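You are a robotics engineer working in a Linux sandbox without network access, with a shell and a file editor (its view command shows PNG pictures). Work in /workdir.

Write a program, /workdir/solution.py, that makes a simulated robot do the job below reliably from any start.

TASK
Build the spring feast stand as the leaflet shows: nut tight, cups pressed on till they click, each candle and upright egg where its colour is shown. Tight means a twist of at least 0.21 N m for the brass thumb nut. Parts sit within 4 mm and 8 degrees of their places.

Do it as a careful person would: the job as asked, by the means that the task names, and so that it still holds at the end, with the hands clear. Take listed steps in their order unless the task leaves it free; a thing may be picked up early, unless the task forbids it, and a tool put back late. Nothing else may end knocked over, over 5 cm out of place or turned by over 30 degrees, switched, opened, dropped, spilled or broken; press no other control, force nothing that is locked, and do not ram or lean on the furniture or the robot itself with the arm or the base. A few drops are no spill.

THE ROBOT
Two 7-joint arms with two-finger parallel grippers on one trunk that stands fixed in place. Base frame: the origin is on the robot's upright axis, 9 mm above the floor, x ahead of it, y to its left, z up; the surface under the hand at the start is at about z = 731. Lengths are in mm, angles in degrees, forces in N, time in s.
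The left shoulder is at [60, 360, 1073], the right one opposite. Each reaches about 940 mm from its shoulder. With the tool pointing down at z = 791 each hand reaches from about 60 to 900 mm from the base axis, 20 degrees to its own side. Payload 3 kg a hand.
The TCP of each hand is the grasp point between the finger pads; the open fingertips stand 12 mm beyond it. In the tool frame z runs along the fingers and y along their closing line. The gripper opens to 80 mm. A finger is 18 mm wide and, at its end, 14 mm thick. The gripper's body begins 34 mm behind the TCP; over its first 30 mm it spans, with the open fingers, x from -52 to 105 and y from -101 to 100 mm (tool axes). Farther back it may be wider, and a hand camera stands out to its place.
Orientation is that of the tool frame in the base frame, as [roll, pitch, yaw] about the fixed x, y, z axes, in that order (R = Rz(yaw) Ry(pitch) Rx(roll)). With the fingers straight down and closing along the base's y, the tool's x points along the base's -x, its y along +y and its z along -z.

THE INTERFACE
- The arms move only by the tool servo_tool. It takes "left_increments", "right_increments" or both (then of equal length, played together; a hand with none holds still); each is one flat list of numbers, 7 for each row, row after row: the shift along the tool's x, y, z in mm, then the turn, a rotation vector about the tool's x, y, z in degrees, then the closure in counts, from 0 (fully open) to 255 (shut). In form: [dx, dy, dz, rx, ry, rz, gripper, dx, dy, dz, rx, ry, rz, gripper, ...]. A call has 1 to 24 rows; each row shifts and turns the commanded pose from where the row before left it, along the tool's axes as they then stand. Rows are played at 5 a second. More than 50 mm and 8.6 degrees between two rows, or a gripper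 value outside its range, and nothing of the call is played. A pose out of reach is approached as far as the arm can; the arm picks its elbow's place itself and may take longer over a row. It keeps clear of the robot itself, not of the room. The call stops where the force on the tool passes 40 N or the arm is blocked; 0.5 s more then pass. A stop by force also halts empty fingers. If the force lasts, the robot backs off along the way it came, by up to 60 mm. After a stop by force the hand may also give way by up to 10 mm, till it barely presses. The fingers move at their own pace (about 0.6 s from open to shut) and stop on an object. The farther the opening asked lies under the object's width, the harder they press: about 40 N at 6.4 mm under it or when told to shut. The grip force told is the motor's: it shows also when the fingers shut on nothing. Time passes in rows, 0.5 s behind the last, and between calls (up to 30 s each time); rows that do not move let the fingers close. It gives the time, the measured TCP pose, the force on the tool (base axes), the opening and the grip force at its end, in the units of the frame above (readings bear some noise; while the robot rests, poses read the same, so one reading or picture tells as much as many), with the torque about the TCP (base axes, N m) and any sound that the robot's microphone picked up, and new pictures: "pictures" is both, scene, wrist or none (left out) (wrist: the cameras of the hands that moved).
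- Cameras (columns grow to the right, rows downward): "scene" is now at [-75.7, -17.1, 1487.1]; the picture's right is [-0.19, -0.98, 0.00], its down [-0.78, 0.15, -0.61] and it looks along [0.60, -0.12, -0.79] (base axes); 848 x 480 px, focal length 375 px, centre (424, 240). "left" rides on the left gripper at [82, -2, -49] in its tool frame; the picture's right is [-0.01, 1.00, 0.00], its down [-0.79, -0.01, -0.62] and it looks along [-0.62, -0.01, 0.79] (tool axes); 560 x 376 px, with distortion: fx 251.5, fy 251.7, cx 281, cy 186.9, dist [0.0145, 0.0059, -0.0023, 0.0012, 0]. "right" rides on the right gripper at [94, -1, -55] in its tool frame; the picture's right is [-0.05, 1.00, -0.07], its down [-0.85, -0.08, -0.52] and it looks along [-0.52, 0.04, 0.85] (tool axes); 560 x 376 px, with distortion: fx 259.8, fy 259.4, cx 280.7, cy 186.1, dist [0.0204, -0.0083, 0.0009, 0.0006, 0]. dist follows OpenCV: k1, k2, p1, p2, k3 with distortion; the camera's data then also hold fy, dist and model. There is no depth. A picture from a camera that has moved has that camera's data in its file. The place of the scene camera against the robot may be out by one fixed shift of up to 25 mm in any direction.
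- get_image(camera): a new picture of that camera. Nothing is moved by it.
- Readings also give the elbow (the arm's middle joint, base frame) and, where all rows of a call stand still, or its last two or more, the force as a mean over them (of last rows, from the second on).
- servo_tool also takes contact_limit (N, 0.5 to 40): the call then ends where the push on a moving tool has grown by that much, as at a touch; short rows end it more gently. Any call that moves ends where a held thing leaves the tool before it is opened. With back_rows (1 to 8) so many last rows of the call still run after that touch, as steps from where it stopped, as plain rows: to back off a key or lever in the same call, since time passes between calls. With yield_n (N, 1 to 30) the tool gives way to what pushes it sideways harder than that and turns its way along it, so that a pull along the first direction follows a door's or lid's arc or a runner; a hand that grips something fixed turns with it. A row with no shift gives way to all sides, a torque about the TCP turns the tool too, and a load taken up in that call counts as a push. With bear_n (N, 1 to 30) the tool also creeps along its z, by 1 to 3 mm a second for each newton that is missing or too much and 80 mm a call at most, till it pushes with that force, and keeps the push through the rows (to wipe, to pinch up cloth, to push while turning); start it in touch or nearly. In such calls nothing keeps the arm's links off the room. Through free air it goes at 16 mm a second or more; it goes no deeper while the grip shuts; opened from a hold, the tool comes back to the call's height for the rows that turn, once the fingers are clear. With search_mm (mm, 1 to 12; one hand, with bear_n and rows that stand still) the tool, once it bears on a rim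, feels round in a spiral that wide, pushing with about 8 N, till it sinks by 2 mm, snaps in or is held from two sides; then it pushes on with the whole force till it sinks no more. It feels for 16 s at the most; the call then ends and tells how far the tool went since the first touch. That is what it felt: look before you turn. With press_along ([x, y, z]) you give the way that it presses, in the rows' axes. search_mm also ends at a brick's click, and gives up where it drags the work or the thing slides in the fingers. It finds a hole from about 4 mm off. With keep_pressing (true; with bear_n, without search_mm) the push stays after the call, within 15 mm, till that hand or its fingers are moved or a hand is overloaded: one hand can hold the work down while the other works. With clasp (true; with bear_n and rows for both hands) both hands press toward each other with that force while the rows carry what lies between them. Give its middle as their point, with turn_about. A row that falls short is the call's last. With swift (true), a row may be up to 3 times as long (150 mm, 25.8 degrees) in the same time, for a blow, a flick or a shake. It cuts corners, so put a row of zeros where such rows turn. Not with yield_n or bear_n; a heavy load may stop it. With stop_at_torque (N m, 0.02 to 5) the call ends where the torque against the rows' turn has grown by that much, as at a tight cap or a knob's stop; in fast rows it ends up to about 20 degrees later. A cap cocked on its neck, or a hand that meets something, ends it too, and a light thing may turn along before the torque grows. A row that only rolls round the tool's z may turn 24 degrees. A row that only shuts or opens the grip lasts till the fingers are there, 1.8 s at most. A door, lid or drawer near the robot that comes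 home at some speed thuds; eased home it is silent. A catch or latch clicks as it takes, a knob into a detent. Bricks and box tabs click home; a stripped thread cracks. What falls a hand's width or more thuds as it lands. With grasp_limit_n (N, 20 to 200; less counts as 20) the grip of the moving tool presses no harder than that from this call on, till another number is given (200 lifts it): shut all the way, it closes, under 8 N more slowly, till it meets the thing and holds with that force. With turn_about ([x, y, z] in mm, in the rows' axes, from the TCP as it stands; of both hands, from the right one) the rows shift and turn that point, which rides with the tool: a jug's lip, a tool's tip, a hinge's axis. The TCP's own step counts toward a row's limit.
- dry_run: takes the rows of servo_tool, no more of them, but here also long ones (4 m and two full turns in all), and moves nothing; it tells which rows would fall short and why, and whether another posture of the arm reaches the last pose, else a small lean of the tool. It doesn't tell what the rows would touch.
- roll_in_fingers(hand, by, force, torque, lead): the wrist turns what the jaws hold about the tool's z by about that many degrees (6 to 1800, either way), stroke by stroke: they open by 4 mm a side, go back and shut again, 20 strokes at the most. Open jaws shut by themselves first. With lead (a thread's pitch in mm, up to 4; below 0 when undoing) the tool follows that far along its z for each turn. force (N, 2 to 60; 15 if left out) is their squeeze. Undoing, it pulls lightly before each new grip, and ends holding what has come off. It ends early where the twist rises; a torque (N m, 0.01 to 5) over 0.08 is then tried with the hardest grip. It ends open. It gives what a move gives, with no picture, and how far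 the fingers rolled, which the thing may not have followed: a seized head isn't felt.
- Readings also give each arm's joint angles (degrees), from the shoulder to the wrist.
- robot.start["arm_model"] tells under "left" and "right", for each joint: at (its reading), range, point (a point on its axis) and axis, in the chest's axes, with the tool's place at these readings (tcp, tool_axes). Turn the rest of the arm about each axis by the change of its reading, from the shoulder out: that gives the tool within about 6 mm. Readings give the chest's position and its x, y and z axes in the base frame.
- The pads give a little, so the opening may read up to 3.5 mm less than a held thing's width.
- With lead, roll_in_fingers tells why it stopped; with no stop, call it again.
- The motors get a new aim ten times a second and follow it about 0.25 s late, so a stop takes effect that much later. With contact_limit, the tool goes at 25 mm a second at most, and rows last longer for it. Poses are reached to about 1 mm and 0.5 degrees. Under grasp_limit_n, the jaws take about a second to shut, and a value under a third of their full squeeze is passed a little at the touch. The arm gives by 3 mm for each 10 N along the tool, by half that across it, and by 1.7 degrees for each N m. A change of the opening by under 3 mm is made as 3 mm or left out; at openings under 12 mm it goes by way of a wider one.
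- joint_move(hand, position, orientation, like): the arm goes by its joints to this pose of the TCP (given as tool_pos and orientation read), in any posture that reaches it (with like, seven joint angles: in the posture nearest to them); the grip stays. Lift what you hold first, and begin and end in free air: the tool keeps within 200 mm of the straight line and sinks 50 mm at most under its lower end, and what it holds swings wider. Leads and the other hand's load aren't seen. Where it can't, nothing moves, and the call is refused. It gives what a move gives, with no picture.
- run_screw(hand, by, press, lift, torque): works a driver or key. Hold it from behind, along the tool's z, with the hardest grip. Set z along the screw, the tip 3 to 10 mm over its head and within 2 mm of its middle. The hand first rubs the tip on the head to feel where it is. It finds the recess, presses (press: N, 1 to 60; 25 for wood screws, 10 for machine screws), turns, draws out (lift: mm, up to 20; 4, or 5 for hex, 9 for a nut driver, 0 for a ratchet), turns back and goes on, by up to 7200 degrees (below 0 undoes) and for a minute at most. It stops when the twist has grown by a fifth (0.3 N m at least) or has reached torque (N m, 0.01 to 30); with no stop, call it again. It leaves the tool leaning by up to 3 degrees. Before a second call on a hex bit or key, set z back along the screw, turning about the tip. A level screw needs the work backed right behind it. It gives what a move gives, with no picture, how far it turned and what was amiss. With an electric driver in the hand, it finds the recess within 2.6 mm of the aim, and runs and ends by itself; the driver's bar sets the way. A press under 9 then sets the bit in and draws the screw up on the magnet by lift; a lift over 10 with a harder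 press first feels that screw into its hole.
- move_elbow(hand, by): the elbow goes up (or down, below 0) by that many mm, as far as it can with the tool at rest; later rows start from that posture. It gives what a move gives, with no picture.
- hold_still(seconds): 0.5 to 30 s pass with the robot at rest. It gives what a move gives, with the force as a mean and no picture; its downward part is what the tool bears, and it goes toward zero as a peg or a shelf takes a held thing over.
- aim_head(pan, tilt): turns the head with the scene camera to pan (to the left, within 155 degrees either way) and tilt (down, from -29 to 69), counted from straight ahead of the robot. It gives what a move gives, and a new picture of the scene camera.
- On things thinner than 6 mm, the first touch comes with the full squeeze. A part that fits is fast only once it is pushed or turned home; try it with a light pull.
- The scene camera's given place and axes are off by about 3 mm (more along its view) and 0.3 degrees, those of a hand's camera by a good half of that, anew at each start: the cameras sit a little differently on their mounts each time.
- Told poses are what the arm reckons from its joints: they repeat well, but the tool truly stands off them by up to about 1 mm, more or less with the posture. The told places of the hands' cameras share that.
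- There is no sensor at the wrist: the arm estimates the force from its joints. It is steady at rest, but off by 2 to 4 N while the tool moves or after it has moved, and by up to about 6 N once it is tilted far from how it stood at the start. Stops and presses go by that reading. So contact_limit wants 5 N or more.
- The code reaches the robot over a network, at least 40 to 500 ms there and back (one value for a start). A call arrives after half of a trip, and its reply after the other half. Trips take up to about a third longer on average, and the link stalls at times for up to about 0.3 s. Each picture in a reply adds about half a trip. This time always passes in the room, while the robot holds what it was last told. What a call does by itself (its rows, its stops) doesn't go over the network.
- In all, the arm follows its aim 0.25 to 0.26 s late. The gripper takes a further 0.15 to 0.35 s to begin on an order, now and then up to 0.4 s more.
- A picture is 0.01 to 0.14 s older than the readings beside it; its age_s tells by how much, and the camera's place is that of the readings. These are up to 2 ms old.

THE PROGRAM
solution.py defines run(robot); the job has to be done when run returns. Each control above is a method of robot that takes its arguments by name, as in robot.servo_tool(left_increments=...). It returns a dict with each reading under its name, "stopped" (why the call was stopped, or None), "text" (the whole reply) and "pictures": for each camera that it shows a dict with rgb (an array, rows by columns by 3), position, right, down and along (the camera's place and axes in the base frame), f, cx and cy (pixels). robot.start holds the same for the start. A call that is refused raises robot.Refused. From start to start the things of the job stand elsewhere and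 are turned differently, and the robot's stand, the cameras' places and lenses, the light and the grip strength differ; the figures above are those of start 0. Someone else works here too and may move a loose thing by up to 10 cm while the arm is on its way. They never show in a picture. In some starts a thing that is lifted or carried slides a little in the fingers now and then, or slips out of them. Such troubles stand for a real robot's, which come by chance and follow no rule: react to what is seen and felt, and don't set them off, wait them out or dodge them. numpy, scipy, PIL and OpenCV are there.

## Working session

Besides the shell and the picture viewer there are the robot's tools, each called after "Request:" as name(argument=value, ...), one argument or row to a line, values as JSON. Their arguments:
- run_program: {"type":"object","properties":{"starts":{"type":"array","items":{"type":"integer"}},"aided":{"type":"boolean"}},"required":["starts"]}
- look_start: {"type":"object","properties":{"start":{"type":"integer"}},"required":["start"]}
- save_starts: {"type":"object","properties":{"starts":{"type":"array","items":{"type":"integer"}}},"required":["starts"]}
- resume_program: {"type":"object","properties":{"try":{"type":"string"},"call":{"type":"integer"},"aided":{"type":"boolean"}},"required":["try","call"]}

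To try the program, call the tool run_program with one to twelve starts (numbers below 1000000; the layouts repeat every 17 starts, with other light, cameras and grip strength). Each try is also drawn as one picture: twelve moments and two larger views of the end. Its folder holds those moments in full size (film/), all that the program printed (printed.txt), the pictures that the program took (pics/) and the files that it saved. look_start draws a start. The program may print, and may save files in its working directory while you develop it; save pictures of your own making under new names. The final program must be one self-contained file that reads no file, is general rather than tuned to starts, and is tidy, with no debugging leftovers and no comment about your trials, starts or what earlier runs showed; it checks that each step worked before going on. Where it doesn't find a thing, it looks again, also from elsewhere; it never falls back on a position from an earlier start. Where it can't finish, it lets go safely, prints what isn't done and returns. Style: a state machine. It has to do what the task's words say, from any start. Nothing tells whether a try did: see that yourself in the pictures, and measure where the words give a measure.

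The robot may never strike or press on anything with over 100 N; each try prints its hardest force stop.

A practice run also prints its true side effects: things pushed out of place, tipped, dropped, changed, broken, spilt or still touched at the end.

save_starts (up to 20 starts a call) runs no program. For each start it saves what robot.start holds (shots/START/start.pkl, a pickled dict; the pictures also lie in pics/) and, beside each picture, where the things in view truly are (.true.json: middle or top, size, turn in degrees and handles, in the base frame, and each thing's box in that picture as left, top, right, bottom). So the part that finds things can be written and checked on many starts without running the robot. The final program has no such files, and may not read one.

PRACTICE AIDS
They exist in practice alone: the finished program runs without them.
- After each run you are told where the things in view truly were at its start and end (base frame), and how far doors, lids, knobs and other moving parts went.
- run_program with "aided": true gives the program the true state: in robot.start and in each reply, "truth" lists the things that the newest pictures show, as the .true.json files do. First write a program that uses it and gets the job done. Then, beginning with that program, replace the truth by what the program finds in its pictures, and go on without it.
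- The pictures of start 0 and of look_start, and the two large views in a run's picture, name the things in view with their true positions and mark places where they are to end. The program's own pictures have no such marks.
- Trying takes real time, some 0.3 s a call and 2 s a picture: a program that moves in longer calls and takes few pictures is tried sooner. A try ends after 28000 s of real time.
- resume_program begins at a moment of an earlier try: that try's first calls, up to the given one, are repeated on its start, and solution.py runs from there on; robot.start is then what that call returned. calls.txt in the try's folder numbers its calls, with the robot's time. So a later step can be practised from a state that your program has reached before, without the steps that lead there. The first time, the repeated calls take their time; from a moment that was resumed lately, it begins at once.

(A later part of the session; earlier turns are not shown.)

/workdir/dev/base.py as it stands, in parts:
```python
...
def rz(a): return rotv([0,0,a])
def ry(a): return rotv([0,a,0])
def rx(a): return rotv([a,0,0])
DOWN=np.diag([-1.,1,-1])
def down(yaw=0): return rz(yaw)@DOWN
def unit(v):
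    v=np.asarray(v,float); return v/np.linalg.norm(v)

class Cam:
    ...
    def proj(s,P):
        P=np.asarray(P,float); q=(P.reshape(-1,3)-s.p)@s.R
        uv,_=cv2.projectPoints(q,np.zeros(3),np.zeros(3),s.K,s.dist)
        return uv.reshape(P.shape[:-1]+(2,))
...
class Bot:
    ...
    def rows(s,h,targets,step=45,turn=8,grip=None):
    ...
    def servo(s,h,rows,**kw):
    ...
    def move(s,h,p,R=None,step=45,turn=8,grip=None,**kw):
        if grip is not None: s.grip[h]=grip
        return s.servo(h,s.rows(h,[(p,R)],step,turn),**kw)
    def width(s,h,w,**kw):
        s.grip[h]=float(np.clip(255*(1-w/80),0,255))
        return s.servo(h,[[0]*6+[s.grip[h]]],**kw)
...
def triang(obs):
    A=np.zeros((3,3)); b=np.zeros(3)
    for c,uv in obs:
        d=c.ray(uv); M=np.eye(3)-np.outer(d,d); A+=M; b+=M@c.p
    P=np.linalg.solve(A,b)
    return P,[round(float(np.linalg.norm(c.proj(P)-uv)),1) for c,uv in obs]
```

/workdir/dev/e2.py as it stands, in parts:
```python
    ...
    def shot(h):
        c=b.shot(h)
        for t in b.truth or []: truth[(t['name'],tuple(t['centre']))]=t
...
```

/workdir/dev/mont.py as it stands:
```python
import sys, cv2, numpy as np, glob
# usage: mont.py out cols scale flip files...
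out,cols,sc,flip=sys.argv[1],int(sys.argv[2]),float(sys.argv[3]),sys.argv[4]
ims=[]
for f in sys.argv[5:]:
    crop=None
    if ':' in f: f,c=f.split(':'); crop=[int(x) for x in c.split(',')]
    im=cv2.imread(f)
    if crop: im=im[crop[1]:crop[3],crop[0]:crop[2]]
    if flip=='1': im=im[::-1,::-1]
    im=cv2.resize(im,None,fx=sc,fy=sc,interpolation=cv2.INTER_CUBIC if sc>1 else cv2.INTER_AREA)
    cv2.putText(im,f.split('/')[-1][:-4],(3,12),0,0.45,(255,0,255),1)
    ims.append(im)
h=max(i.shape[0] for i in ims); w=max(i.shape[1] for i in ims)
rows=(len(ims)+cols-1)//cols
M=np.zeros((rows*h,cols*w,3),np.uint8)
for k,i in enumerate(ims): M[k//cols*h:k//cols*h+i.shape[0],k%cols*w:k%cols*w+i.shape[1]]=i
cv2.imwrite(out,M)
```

```bash
cd /workdir
cat > dev/mosaic.py <<'EOF'
import sys,glob,json; sys.path.insert(0,'dev')
from base import *
def load(f):
    d=json.load(open(f[:-4]+'.json')); d['rgb']=cv2.imread(f)[...,::-1].copy(); return Cam(d)
if __name__=='__main__':
  out=[]
  for i in (0,1,2,3,5,7):
    t=pickle.load(open(f'runs/004_start{i}/truth.pkl','rb')); st=[x for x in t if 'stand' in x['name']][0]; z=st['foot_top_z'][0]
    print(i,[(x['name'][-3:],x['centre'],x['size'],x['tilt']) for x in t if 'cup' in x['name'] or 'nut' in x['name']][:2])
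    X,Y=np.meshgrid(np.arange(1250,50,-3.),np.arange(950,-950,-3.),indexing='ij'); P=np.dstack([X,Y,X*0+z])
    ims=[]
    for f in sorted(glob.glob(f'runs/004_start{i}/pics/*t.png')):
        c=load(f); uv=c.proj(P).astype(np.float32)
        im=cv2.remap(c.rgb,uv[...,0],uv[...,1],1).astype(np.float32); q=(P-c.p)@c.R
        im[(im.sum(2)==0)|(q[...,2]<0)|(np.abs(q[...,0])>1.4*q[...,2])|(np.abs(q[...,1])>1.4*q[...,2])]=np.nan; ims.append(im)
    m=np.nan_to_num(np.nanmedian(ims,axis=0)).astype(np.uint8)[...,::-1].copy()
    for y in (-600,0,600): cv2.line(m,((950-y)//3,0),((950-y)//3,400),(255,0,0),1)
    out.append(m)
  cv2.imwrite('v/a.png',np.vstack([np.hstack(out[:3]),np.hstack(out[3:])]))
EOF
python3 dev/mosaic.py 2>&1 | grep -v -i warn
```

```text
  m=np.nan_to_num(np.nanmedian(ims,axis=0)).astype(np.uint8)[...,::-1].copy()
0 [('ock', [372.0, 144.0, 749.0], [51.0, 51.0, 20.0], 0)]
1 [('ock', [395.0, 315.0, 752.0], [49.0, 49.0, 19.0], 0), ('nut', [336.0, 216.0, 749.0], [26.0, 26.0, 13.0], 0)]
2 [('ock', [417.0, 282.0, 749.0], [51.0, 51.0, 20.0], 0)]
3 [('ock', [429.0, 153.0, 753.0], [50.0, 50.0, 19.0], 0)]
5 [('ock', [504.0, 418.0, 761.0], [52.0, 52.0, 20.0], 0)]
7 [('nut', [275.0, 190.0, 756.0], [27.0, 27.0, 13.0], 0), ('ock', [332.0, 337.0, 768.0], [50.0, 50.0, 19.0], 0)]
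```

View /workdir/v/a.png

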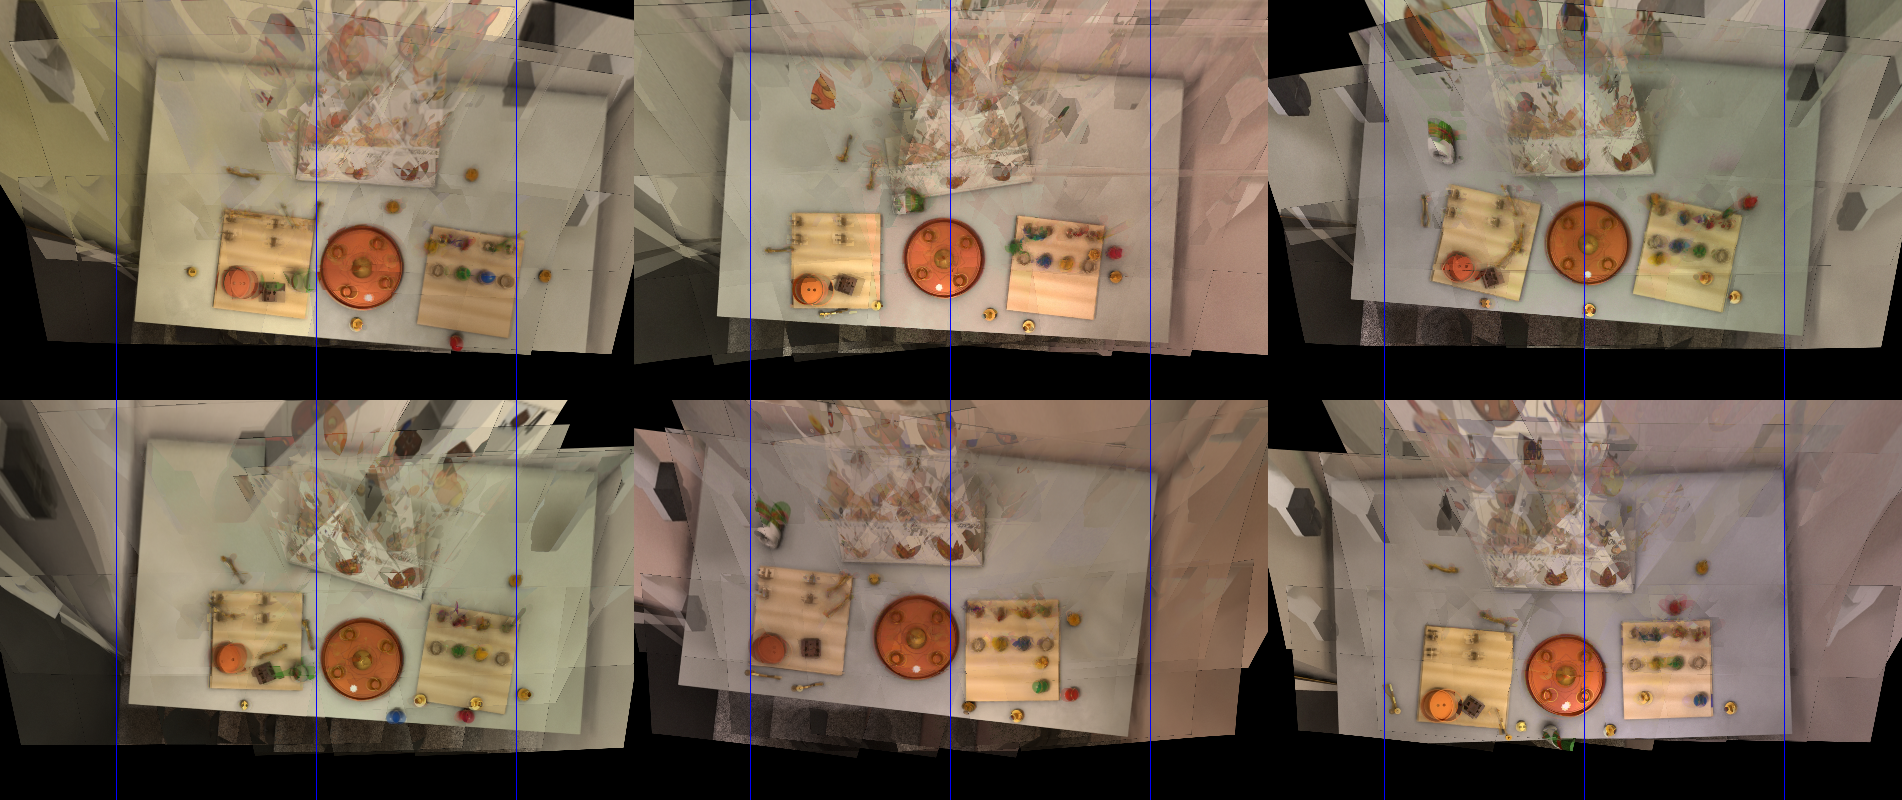

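```bash
cd /workdir
cat > dev/e3.py <<'EOF'
def run(robot):
    b=Bot(robot); log=open('log.txt','w')
    def own(h):
        a=b.mount[h][1][:,2]; return math.degrees(math.atan2(-a[0],a[2]))
    def look(h,t,d,tilt,yaw=0,name=''):
        R=rz(yaw)@ry(own(h)-tilt)@DOWN
        mp,mR=b.mount[h]; cp=np.asarray(t,float)-d*(R@mR)[:,2]
        b.servo(h,b.rows(h,[(cp-R@mp,R)],30)+[[0]*6+[b.grip[h]]])
        b.shot(h); print(name,[(x['name'],x['centre'],x['size'],x['tilt']) for x in b.truth if name and name in x['name']],file=log)
    home={'left':[450,330,1000],'right':[450,-400,1000]}
    for h in home: b.move(h,home[h],DOWN)
    S=np.array([446,-135,0])
    look('right',S+[0,0,845],110,35); look('right',S+[0,0,845],80,80); look('right',S+[0,0,800],170,80); look('right',S+[0,0,845],130,35)
    look('right',S+[0,0,845],100,5)
    b.move('right',home['right'],DOWN)
    look('left',[719,219,745],150,45,-13);look('left',[719,219,745],120,68,-13); look('left',[719,219,745],150,45,-13)
    b.move('left',home['left'],DOWN)
    look('left',[372,144,759],150,20,90)
    b.move('left',home['left'],DOWN)
    def show(h,name,p,yaw,w,dz=0,off=(0,0),hy=None):
        o='left' if h=='right' else 'right'; sg=1 if h=='left' else -1
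        p=np.array(p,float)
        b.move(h,[p[0],p[1],900],down(yaw)); b.width(h,w); b.move(h,p+[0,0,30],down(yaw),step=20); b.move(h,p,down(yaw),step=10)
        r=b.width(h,0,grasp_limit_n=30); print(name,r[h+'_gripper_width'],r[h+'_gripper_force'],r[h+'_tool_pos'],file=log)
        b.move(h,[p[0],p[1],1000],down(yaw)); b.move(h,[470,sg*80,1000],down(-90*sg if hy is None else hy))
        b.shot(h)
        t=[470+off[0],sg*80+off[1],1000+dz]
        look(o,t,260,90,90*sg); look(o,t,165,90,90*sg,name); look(o,t,130,115,90*sg,name); look(o,t,260,90,90*sg)
        b.move(o,home[o],DOWN)
        b.move(h,[p[0],p[1],1000],down(yaw)); b.move(h,p+[0,0,20],down(yaw)); b.move(h,p,down(yaw),step=5); b.width(h,w); b.move(h,[p[0],p[1],1000]); b.move(h,home[h],DOWN)
    show('right','cup',[745,-473,757],0,50,-12)
    show('right','yellow feast',[516,-558,802],-61,40,-35)
    show('right','blue wooden',[416,-495,769],0,60,-10)
    show('left','hub',[372,144,754],-91,75,-10)
    show('left','dish',[398,239+46,764],0,25,-10,(0,-46),0)
    show('left','pot',[400,58,803],0,80,-35)
EOF
python3 -c "
import sys; sys.path.insert(0,'dev')
from mosaic import *
P='runs/003_start0/pics/'
f=lambda x,y,s:(559-x/s,375-y/s)
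print(triang([(load(P+'010_right.png'),f(815,1078-602,1.6)),(load(P+'017_right.png'),f(1738-896,1509-1204,1.6)),(load(P+'035_right.png'),f(1259-840,1175-1128,1.5))]))
"
```

```text
(array([ 722.58725919, -463.10269257,  759.50420866]), [0.7, 0.4, 0.5])
```

```bash
cd /workdir && sed -i "s/\[745,-473,757\]/[722.6,-463.1,755]/" dev/e3.py && cat dev/base.py dev/e3.py > solution.py
```

```text
(no output)
```

Request:
run_program(
  starts=[0],
  aided=true,
)

```text
start 0: the program ran to its end; ended at 259 s after 161 calls; force stops 0; side effects: none; picture: runs/005_start0/film.png
truly, at the start (base frame, mm): copper feast stand middle [446.0, -135.0, 795.0], turned -78.0 degrees; walnut hub block middle [372.0, 144.0, 749.0], turned -91.0 degrees; copper top dish middle [398.0, 239.0, 753.0], turned -64.0 degrees; ribboned wheat pot middle [400.0, 58.0, 783.0], turned -112.0 degrees; brass candle arm middle [719.0, 219.0, 744.0], turned 77.0 degrees; red feast candle middle [502.0, -433.0, 781.0], turned -96.0 degrees; red wooden egg middle [232.0, -415.0, 756.0], turned 89.0 degrees; brass candle arm middle [592.0, 84.0, 752.0], turned -151.0 degrees; blue feast candle middle [521.0, -397.0, 781.0], turned -153.0 degrees; blue wooden egg middle [416.0, -495.0, 767.0], turned 162.0 degrees; brass candle arm middle [595.0, 203.0, 756.0], turned 83.0 degrees; green feast candle middle [497.0, -524.0, 781.0], turned 23.0 degrees; green wooden egg middle [426.0, -429.0, 767.0], turned 81.0 degrees; brass candle arm middle [597.0, 2.0, 749.0], turned -14.0 degrees; yellow feast candle middle [516.0, -558.0, 781.0], turned 126.0 degrees; yellow wooden egg middle [506.0, -341.0, 765.0], turned -114.0 degrees
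truly, at the end (base frame, mm): copper feast stand middle [446.0, -135.0, 795.0], turned -78.0 degrees; walnut hub block middle [372.0, 150.0, 749.0], turned -91.0 degrees; copper top dish middle [398.0, 245.0, 753.0], turned -66.0 degrees; ribboned wheat pot middle [399.0, 60.0, 783.0], turned -112.0 degrees; brass candle arm middle [719.0, 219.0, 744.0], turned 77.0 degrees; red feast candle middle [502.0, -433.0, 781.0], turned -96.0 degrees; red wooden egg middle [232.0, -415.0, 756.0], turned 89.0 degrees; brass candle arm middle [591.0, 87.0, 752.0], turned -152.0 degrees; blue feast candle middle [521.0, -397.0, 781.0], turned -153.0 degrees; blue wooden egg middle [416.0, -495.0, 767.0], turned 163.0 degrees; brass candle arm middle [594.0, 207.0, 756.0], turned 83.0 degrees; green feast candle middle [497.0, -524.0, 781.0], turned 23.0 degrees; green wooden egg middle [426.0, -429.0, 767.0], turned 81.0 degrees; brass candle arm middle [600.0, 1.0, 746.0], turned -14.0 degrees; yellow feast candle middle [516.0, -558.0, 781.0], turned 127.0 degrees; yellow wooden egg middle [506.0, -341.0, 765.0], turned -114.0 degrees
```

```bash
cd /workdir && D=$(ls -d runs/*_start0 | tail -1); grep -v '^ \[\]' $D/log.txt | cut -c1-150; F=($(ls $D/pics/*.png)); python3 dev/mont.py v/a.png 5 0.62 1 ${F[@]:3}
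```

```text
cup 20.1 27.3 [722.3, -462.8, 755.3]
cup []
cup []
yellow feast 19.5 27.8 [515.6, -557.6, 802.3]
yellow feast [('yellow feast candle', [469.0, -79.0, 978.0], [20.0, 20.0, 84.0], 0)]
yellow feast [('yellow feast candle', [469.0, -79.0, 978.0], [20.0, 20.0, 84.0], 0)]
blue wooden 38.1 27.5 [415.9, -494.9, 768.9]
blue wooden [('blue wooden egg', [469.0, -81.0, 998.0], [39.0, 39.0, 51.0], 0)]
blue wooden [('blue wooden egg', [469.0, -81.0, 998.0], [39.0, 39.0, 51.0], 0)]
hub 51.3 28.8 [371.4, 143.5, 753.8]
hub [('walnut hub block', [470.0, 81.0, 995.0], [51.0, 51.0, 20.0], 0)]
hub [('walnut hub block', [470.0, 81.0, 995.0], [51.0, 51.0, 20.0], 0)]
dish 6.9 31.1 [399.2, 284.0, 767.5]
dish [('copper top dish', [470.0, 41.0, 977.0], [96.0, 96.0, 28.0], 13)]
dish [('copper top dish', [470.0, 40.0, 977.0], [96.0, 96.0, 28.0], 13)]
pot 52.2 28.6 [400.3, 58.1, 803.2]
pot [('ribboned wheat pot', [470.0, 82.0, 981.0], [55.0, 55.0, 87.0], 2)]
pot [('ribboned wheat pot', [470.0, 82.0, 981.0], [55.0, 55.0, 87.0], 2)]
```

View /workdir/v/a.png

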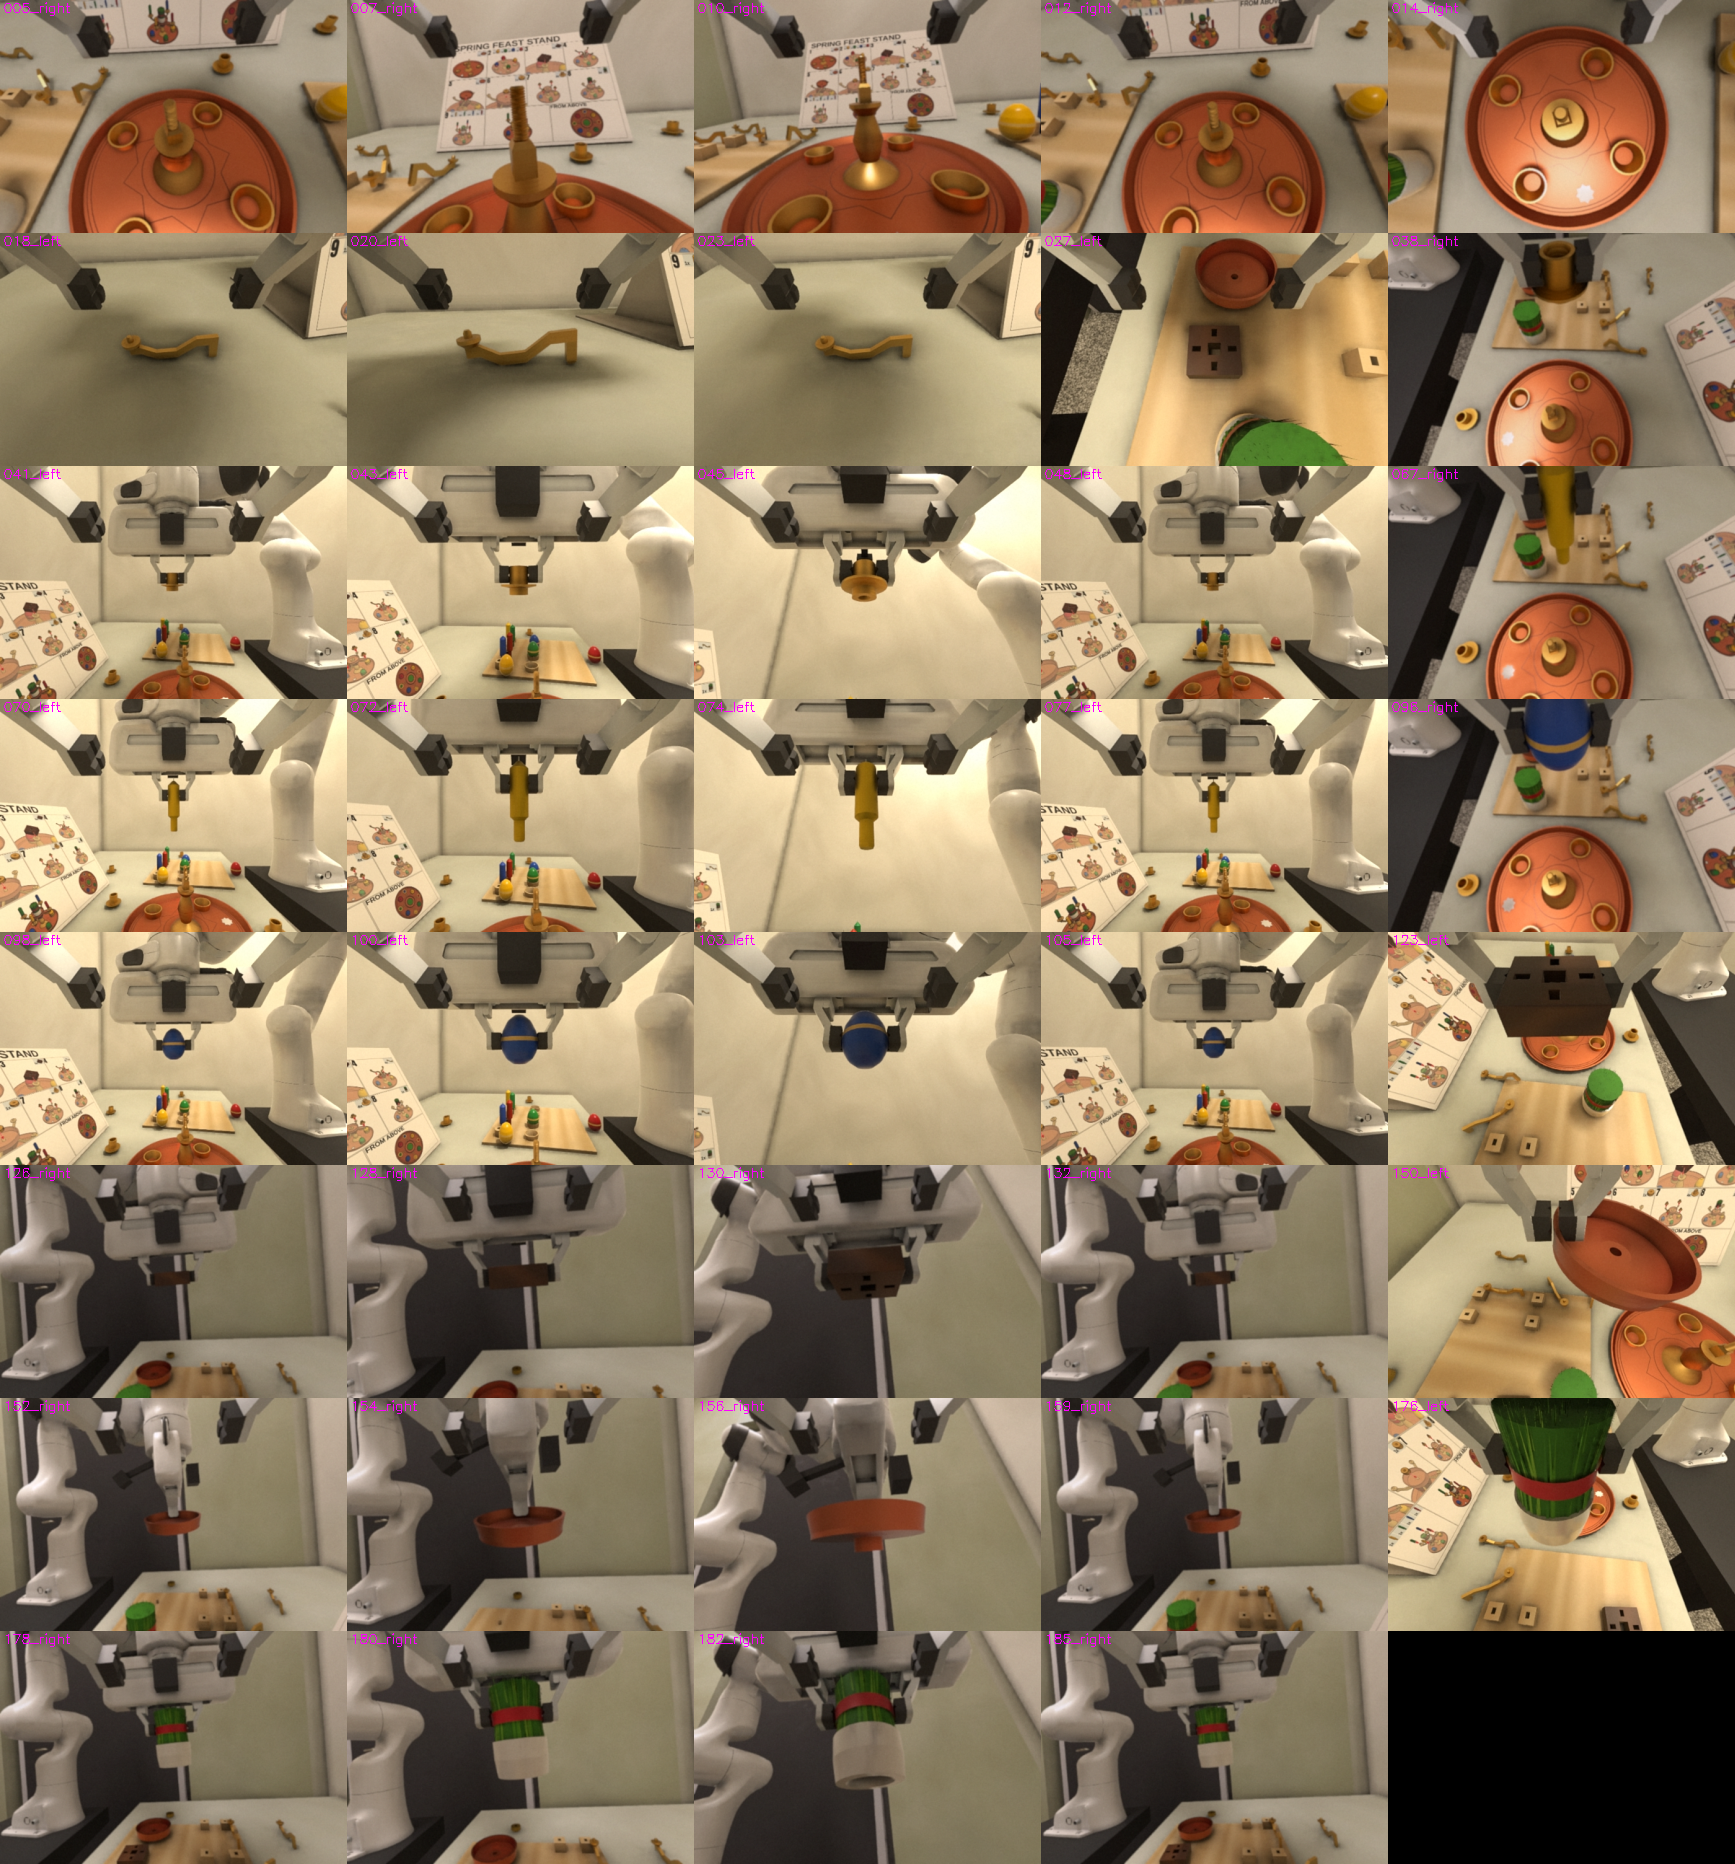

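```bash
cd /workdir
cat >> dev/mosaic.py <<'EOF'

def rect(c,o,u,v,ru,rv,k,gain=1.0,step=5):
    U,V=np.meshgrid(np.arange(ru[0],ru[1],1/k),np.arange(rv[1],rv[0],-1/k))
    P=np.array(o,float)+U[...,None]*unit(u)+V[...,None]*unit(v)
    uv=c.proj(P).astype(np.float32)
    im=np.clip(cv2.remap(c.rgb,uv[...,0],uv[...,1],cv2.INTER_CUBIC)[...,::-1]*gain,0,255).astype(np.uint8)
    for a in range(int(np.ceil(ru[0]/step))*step,int(ru[1]),step):
        for b in range(int(np.ceil(rv[0]/step))*step,int(rv[1]),step):
            big=a%(2*step)==0 and b%(2*step)==0
            cv2.circle(im,(int(round((a-ru[0])*k)),int(round((rv[1]-b)*k))),2 if big else 1,(255,255,0) if big else (255,0,0),-1)
        if a%(2*step)==0: cv2.putText(im,str(a),(int((a-ru[0])*k)-8,12),0,0.4,(255,0,255),1)
    for b in range(int(np.ceil(rv[0]/step/2))*step*2,int(rv[1]),2*step): cv2.putText(im,str(b),(0,int((rv[1]-b)*k)+4),0,0.4,(255,0,255),1)
    return im
def sheet(rows,f='v/a.png'):
    R=[]
    for r in rows:
        h=max(i.shape[0] for i in r); R.append(np.hstack([np.pad(i,((0,h-i.shape[0]),(0,2),(0,0))) for i in r]))
    w=max(r.shape[1] for r in R); cv2.imwrite(f,np.vstack([np.pad(r,((0,2),(0,w-r.shape[1]),(0,0))) for r in R]))
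EOF
python3 -c "
import sys; sys.path.insert(0,'dev')
from mosaic import *
L=lambda n:load('runs/005_start0/pics/'+n+'.png')
Z=[0,0,1]
a=rz(77)@[1,0,0]
sheet([[rect(L('007_right'),[446,-135,731],[0,-1,0],Z,(-25,25),(70,135),9,1.3),rect(L('010_right'),[446,-135,731],[0,-1,0],Z,(-35,35),(-5,135),4.2,1.3),
rect(L('014_right'),[446,-135,831],rz(-78)@[1,0,0],rz(12)@[1,0,0],(-25,25),(-25,25),8),
rect(L('072_left'),[469,-79,936],[1,0,0],Z,(-20,20),(-5,92),6),rect(L('100_left'),[469,-81,972.5],[1,0,0],Z,(-25,25),(-5,60),8)],
[rect(L('020_left'),np.array([719,219,731])-2.5*(rz(-13)@[1,0,0]),a,Z,(-50,50),(-5,40),9,1.5),rect(L('043_left'),[469.5,-80,976],[1,0,0],Z,(-25,25),(-5,35),9,1.2),rect(L('045_left'),[469.5,-80,976],[1,0,0],[0,1,0],(-20,20),(-20,20),9,1.2)]])
"
```

```text
(no output)
```

View /workdir/v/a.png

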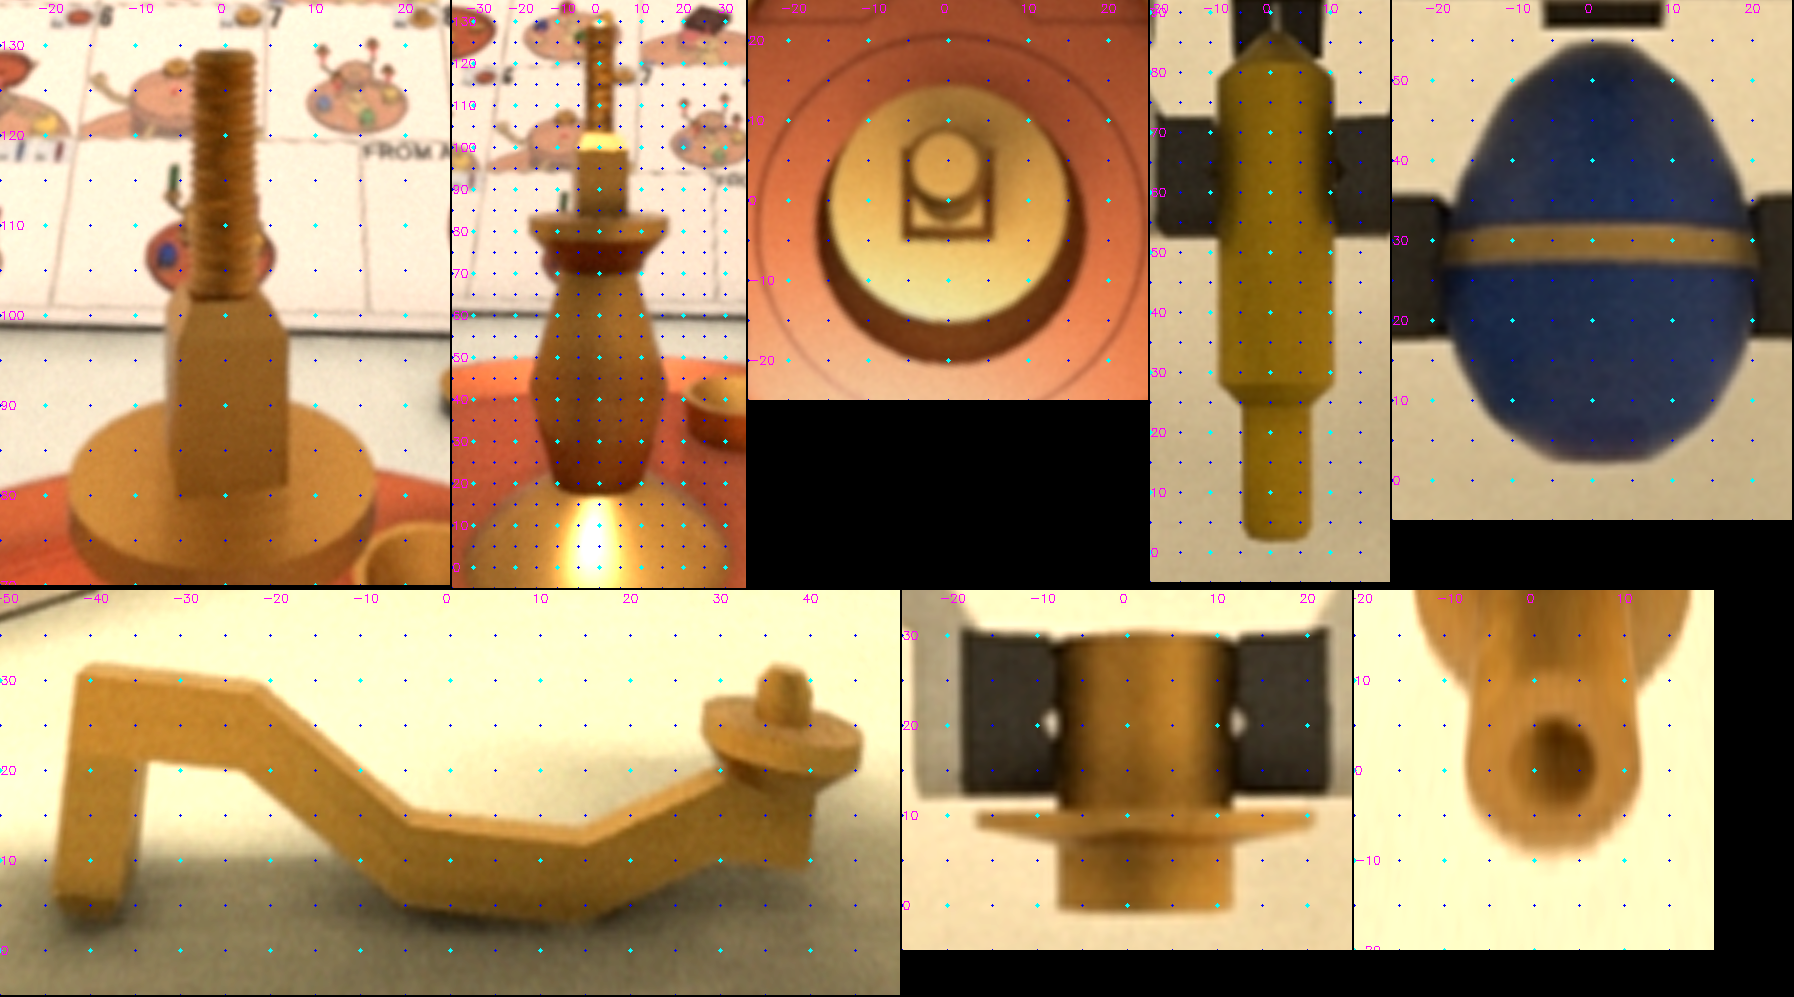

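```bash
cd /workdir && python3 -c "
import sys; sys.path.insert(0,'dev')
from mosaic import *
L=lambda n:load('runs/005_start0/pics/'+n+'.png')
M=lambda n:load('runs/003_start0/pics/'+n+'.png')
Z=[0,0,1]
up=rx(13)@[0,0,1]
sheet([[rect(L('156_right'),np.array([470,40.5,977])-14*up,[1,0,0],up,(-55,55),(-10,35),5,1.6),rect(L('180_right'),[470,82,937.5],[1,0,0],Z,(-35,35),(-8,95),4,1.6),
rect(L('027_left'),[372,144,759],rz(-1)@[1,0,0],rz(-1)@[0,1,0],(-30,30),(-30,30),7,2),rect(L('014_right'),[446,-135,731+18],rz(-78)@[1,0,0],rz(12)@[1,0,0],(-30,135),(-135,30),2.8,1,10)],
[rect(L('152_right'),[470,80,1000],[-1,0,0],Z,(-90,150),(-30,200),2.4,1.8,10),rect(L('070_left'),[470,-80,1000],[1,0,0],Z,(-125,125),(-30,200),2.4,1,10),rect(L('072_left'),[470,-71,1000],[1,0,0],Z,(-5,55),(-20,60),7,1,5)]])
"
```

```text
(no output)
```

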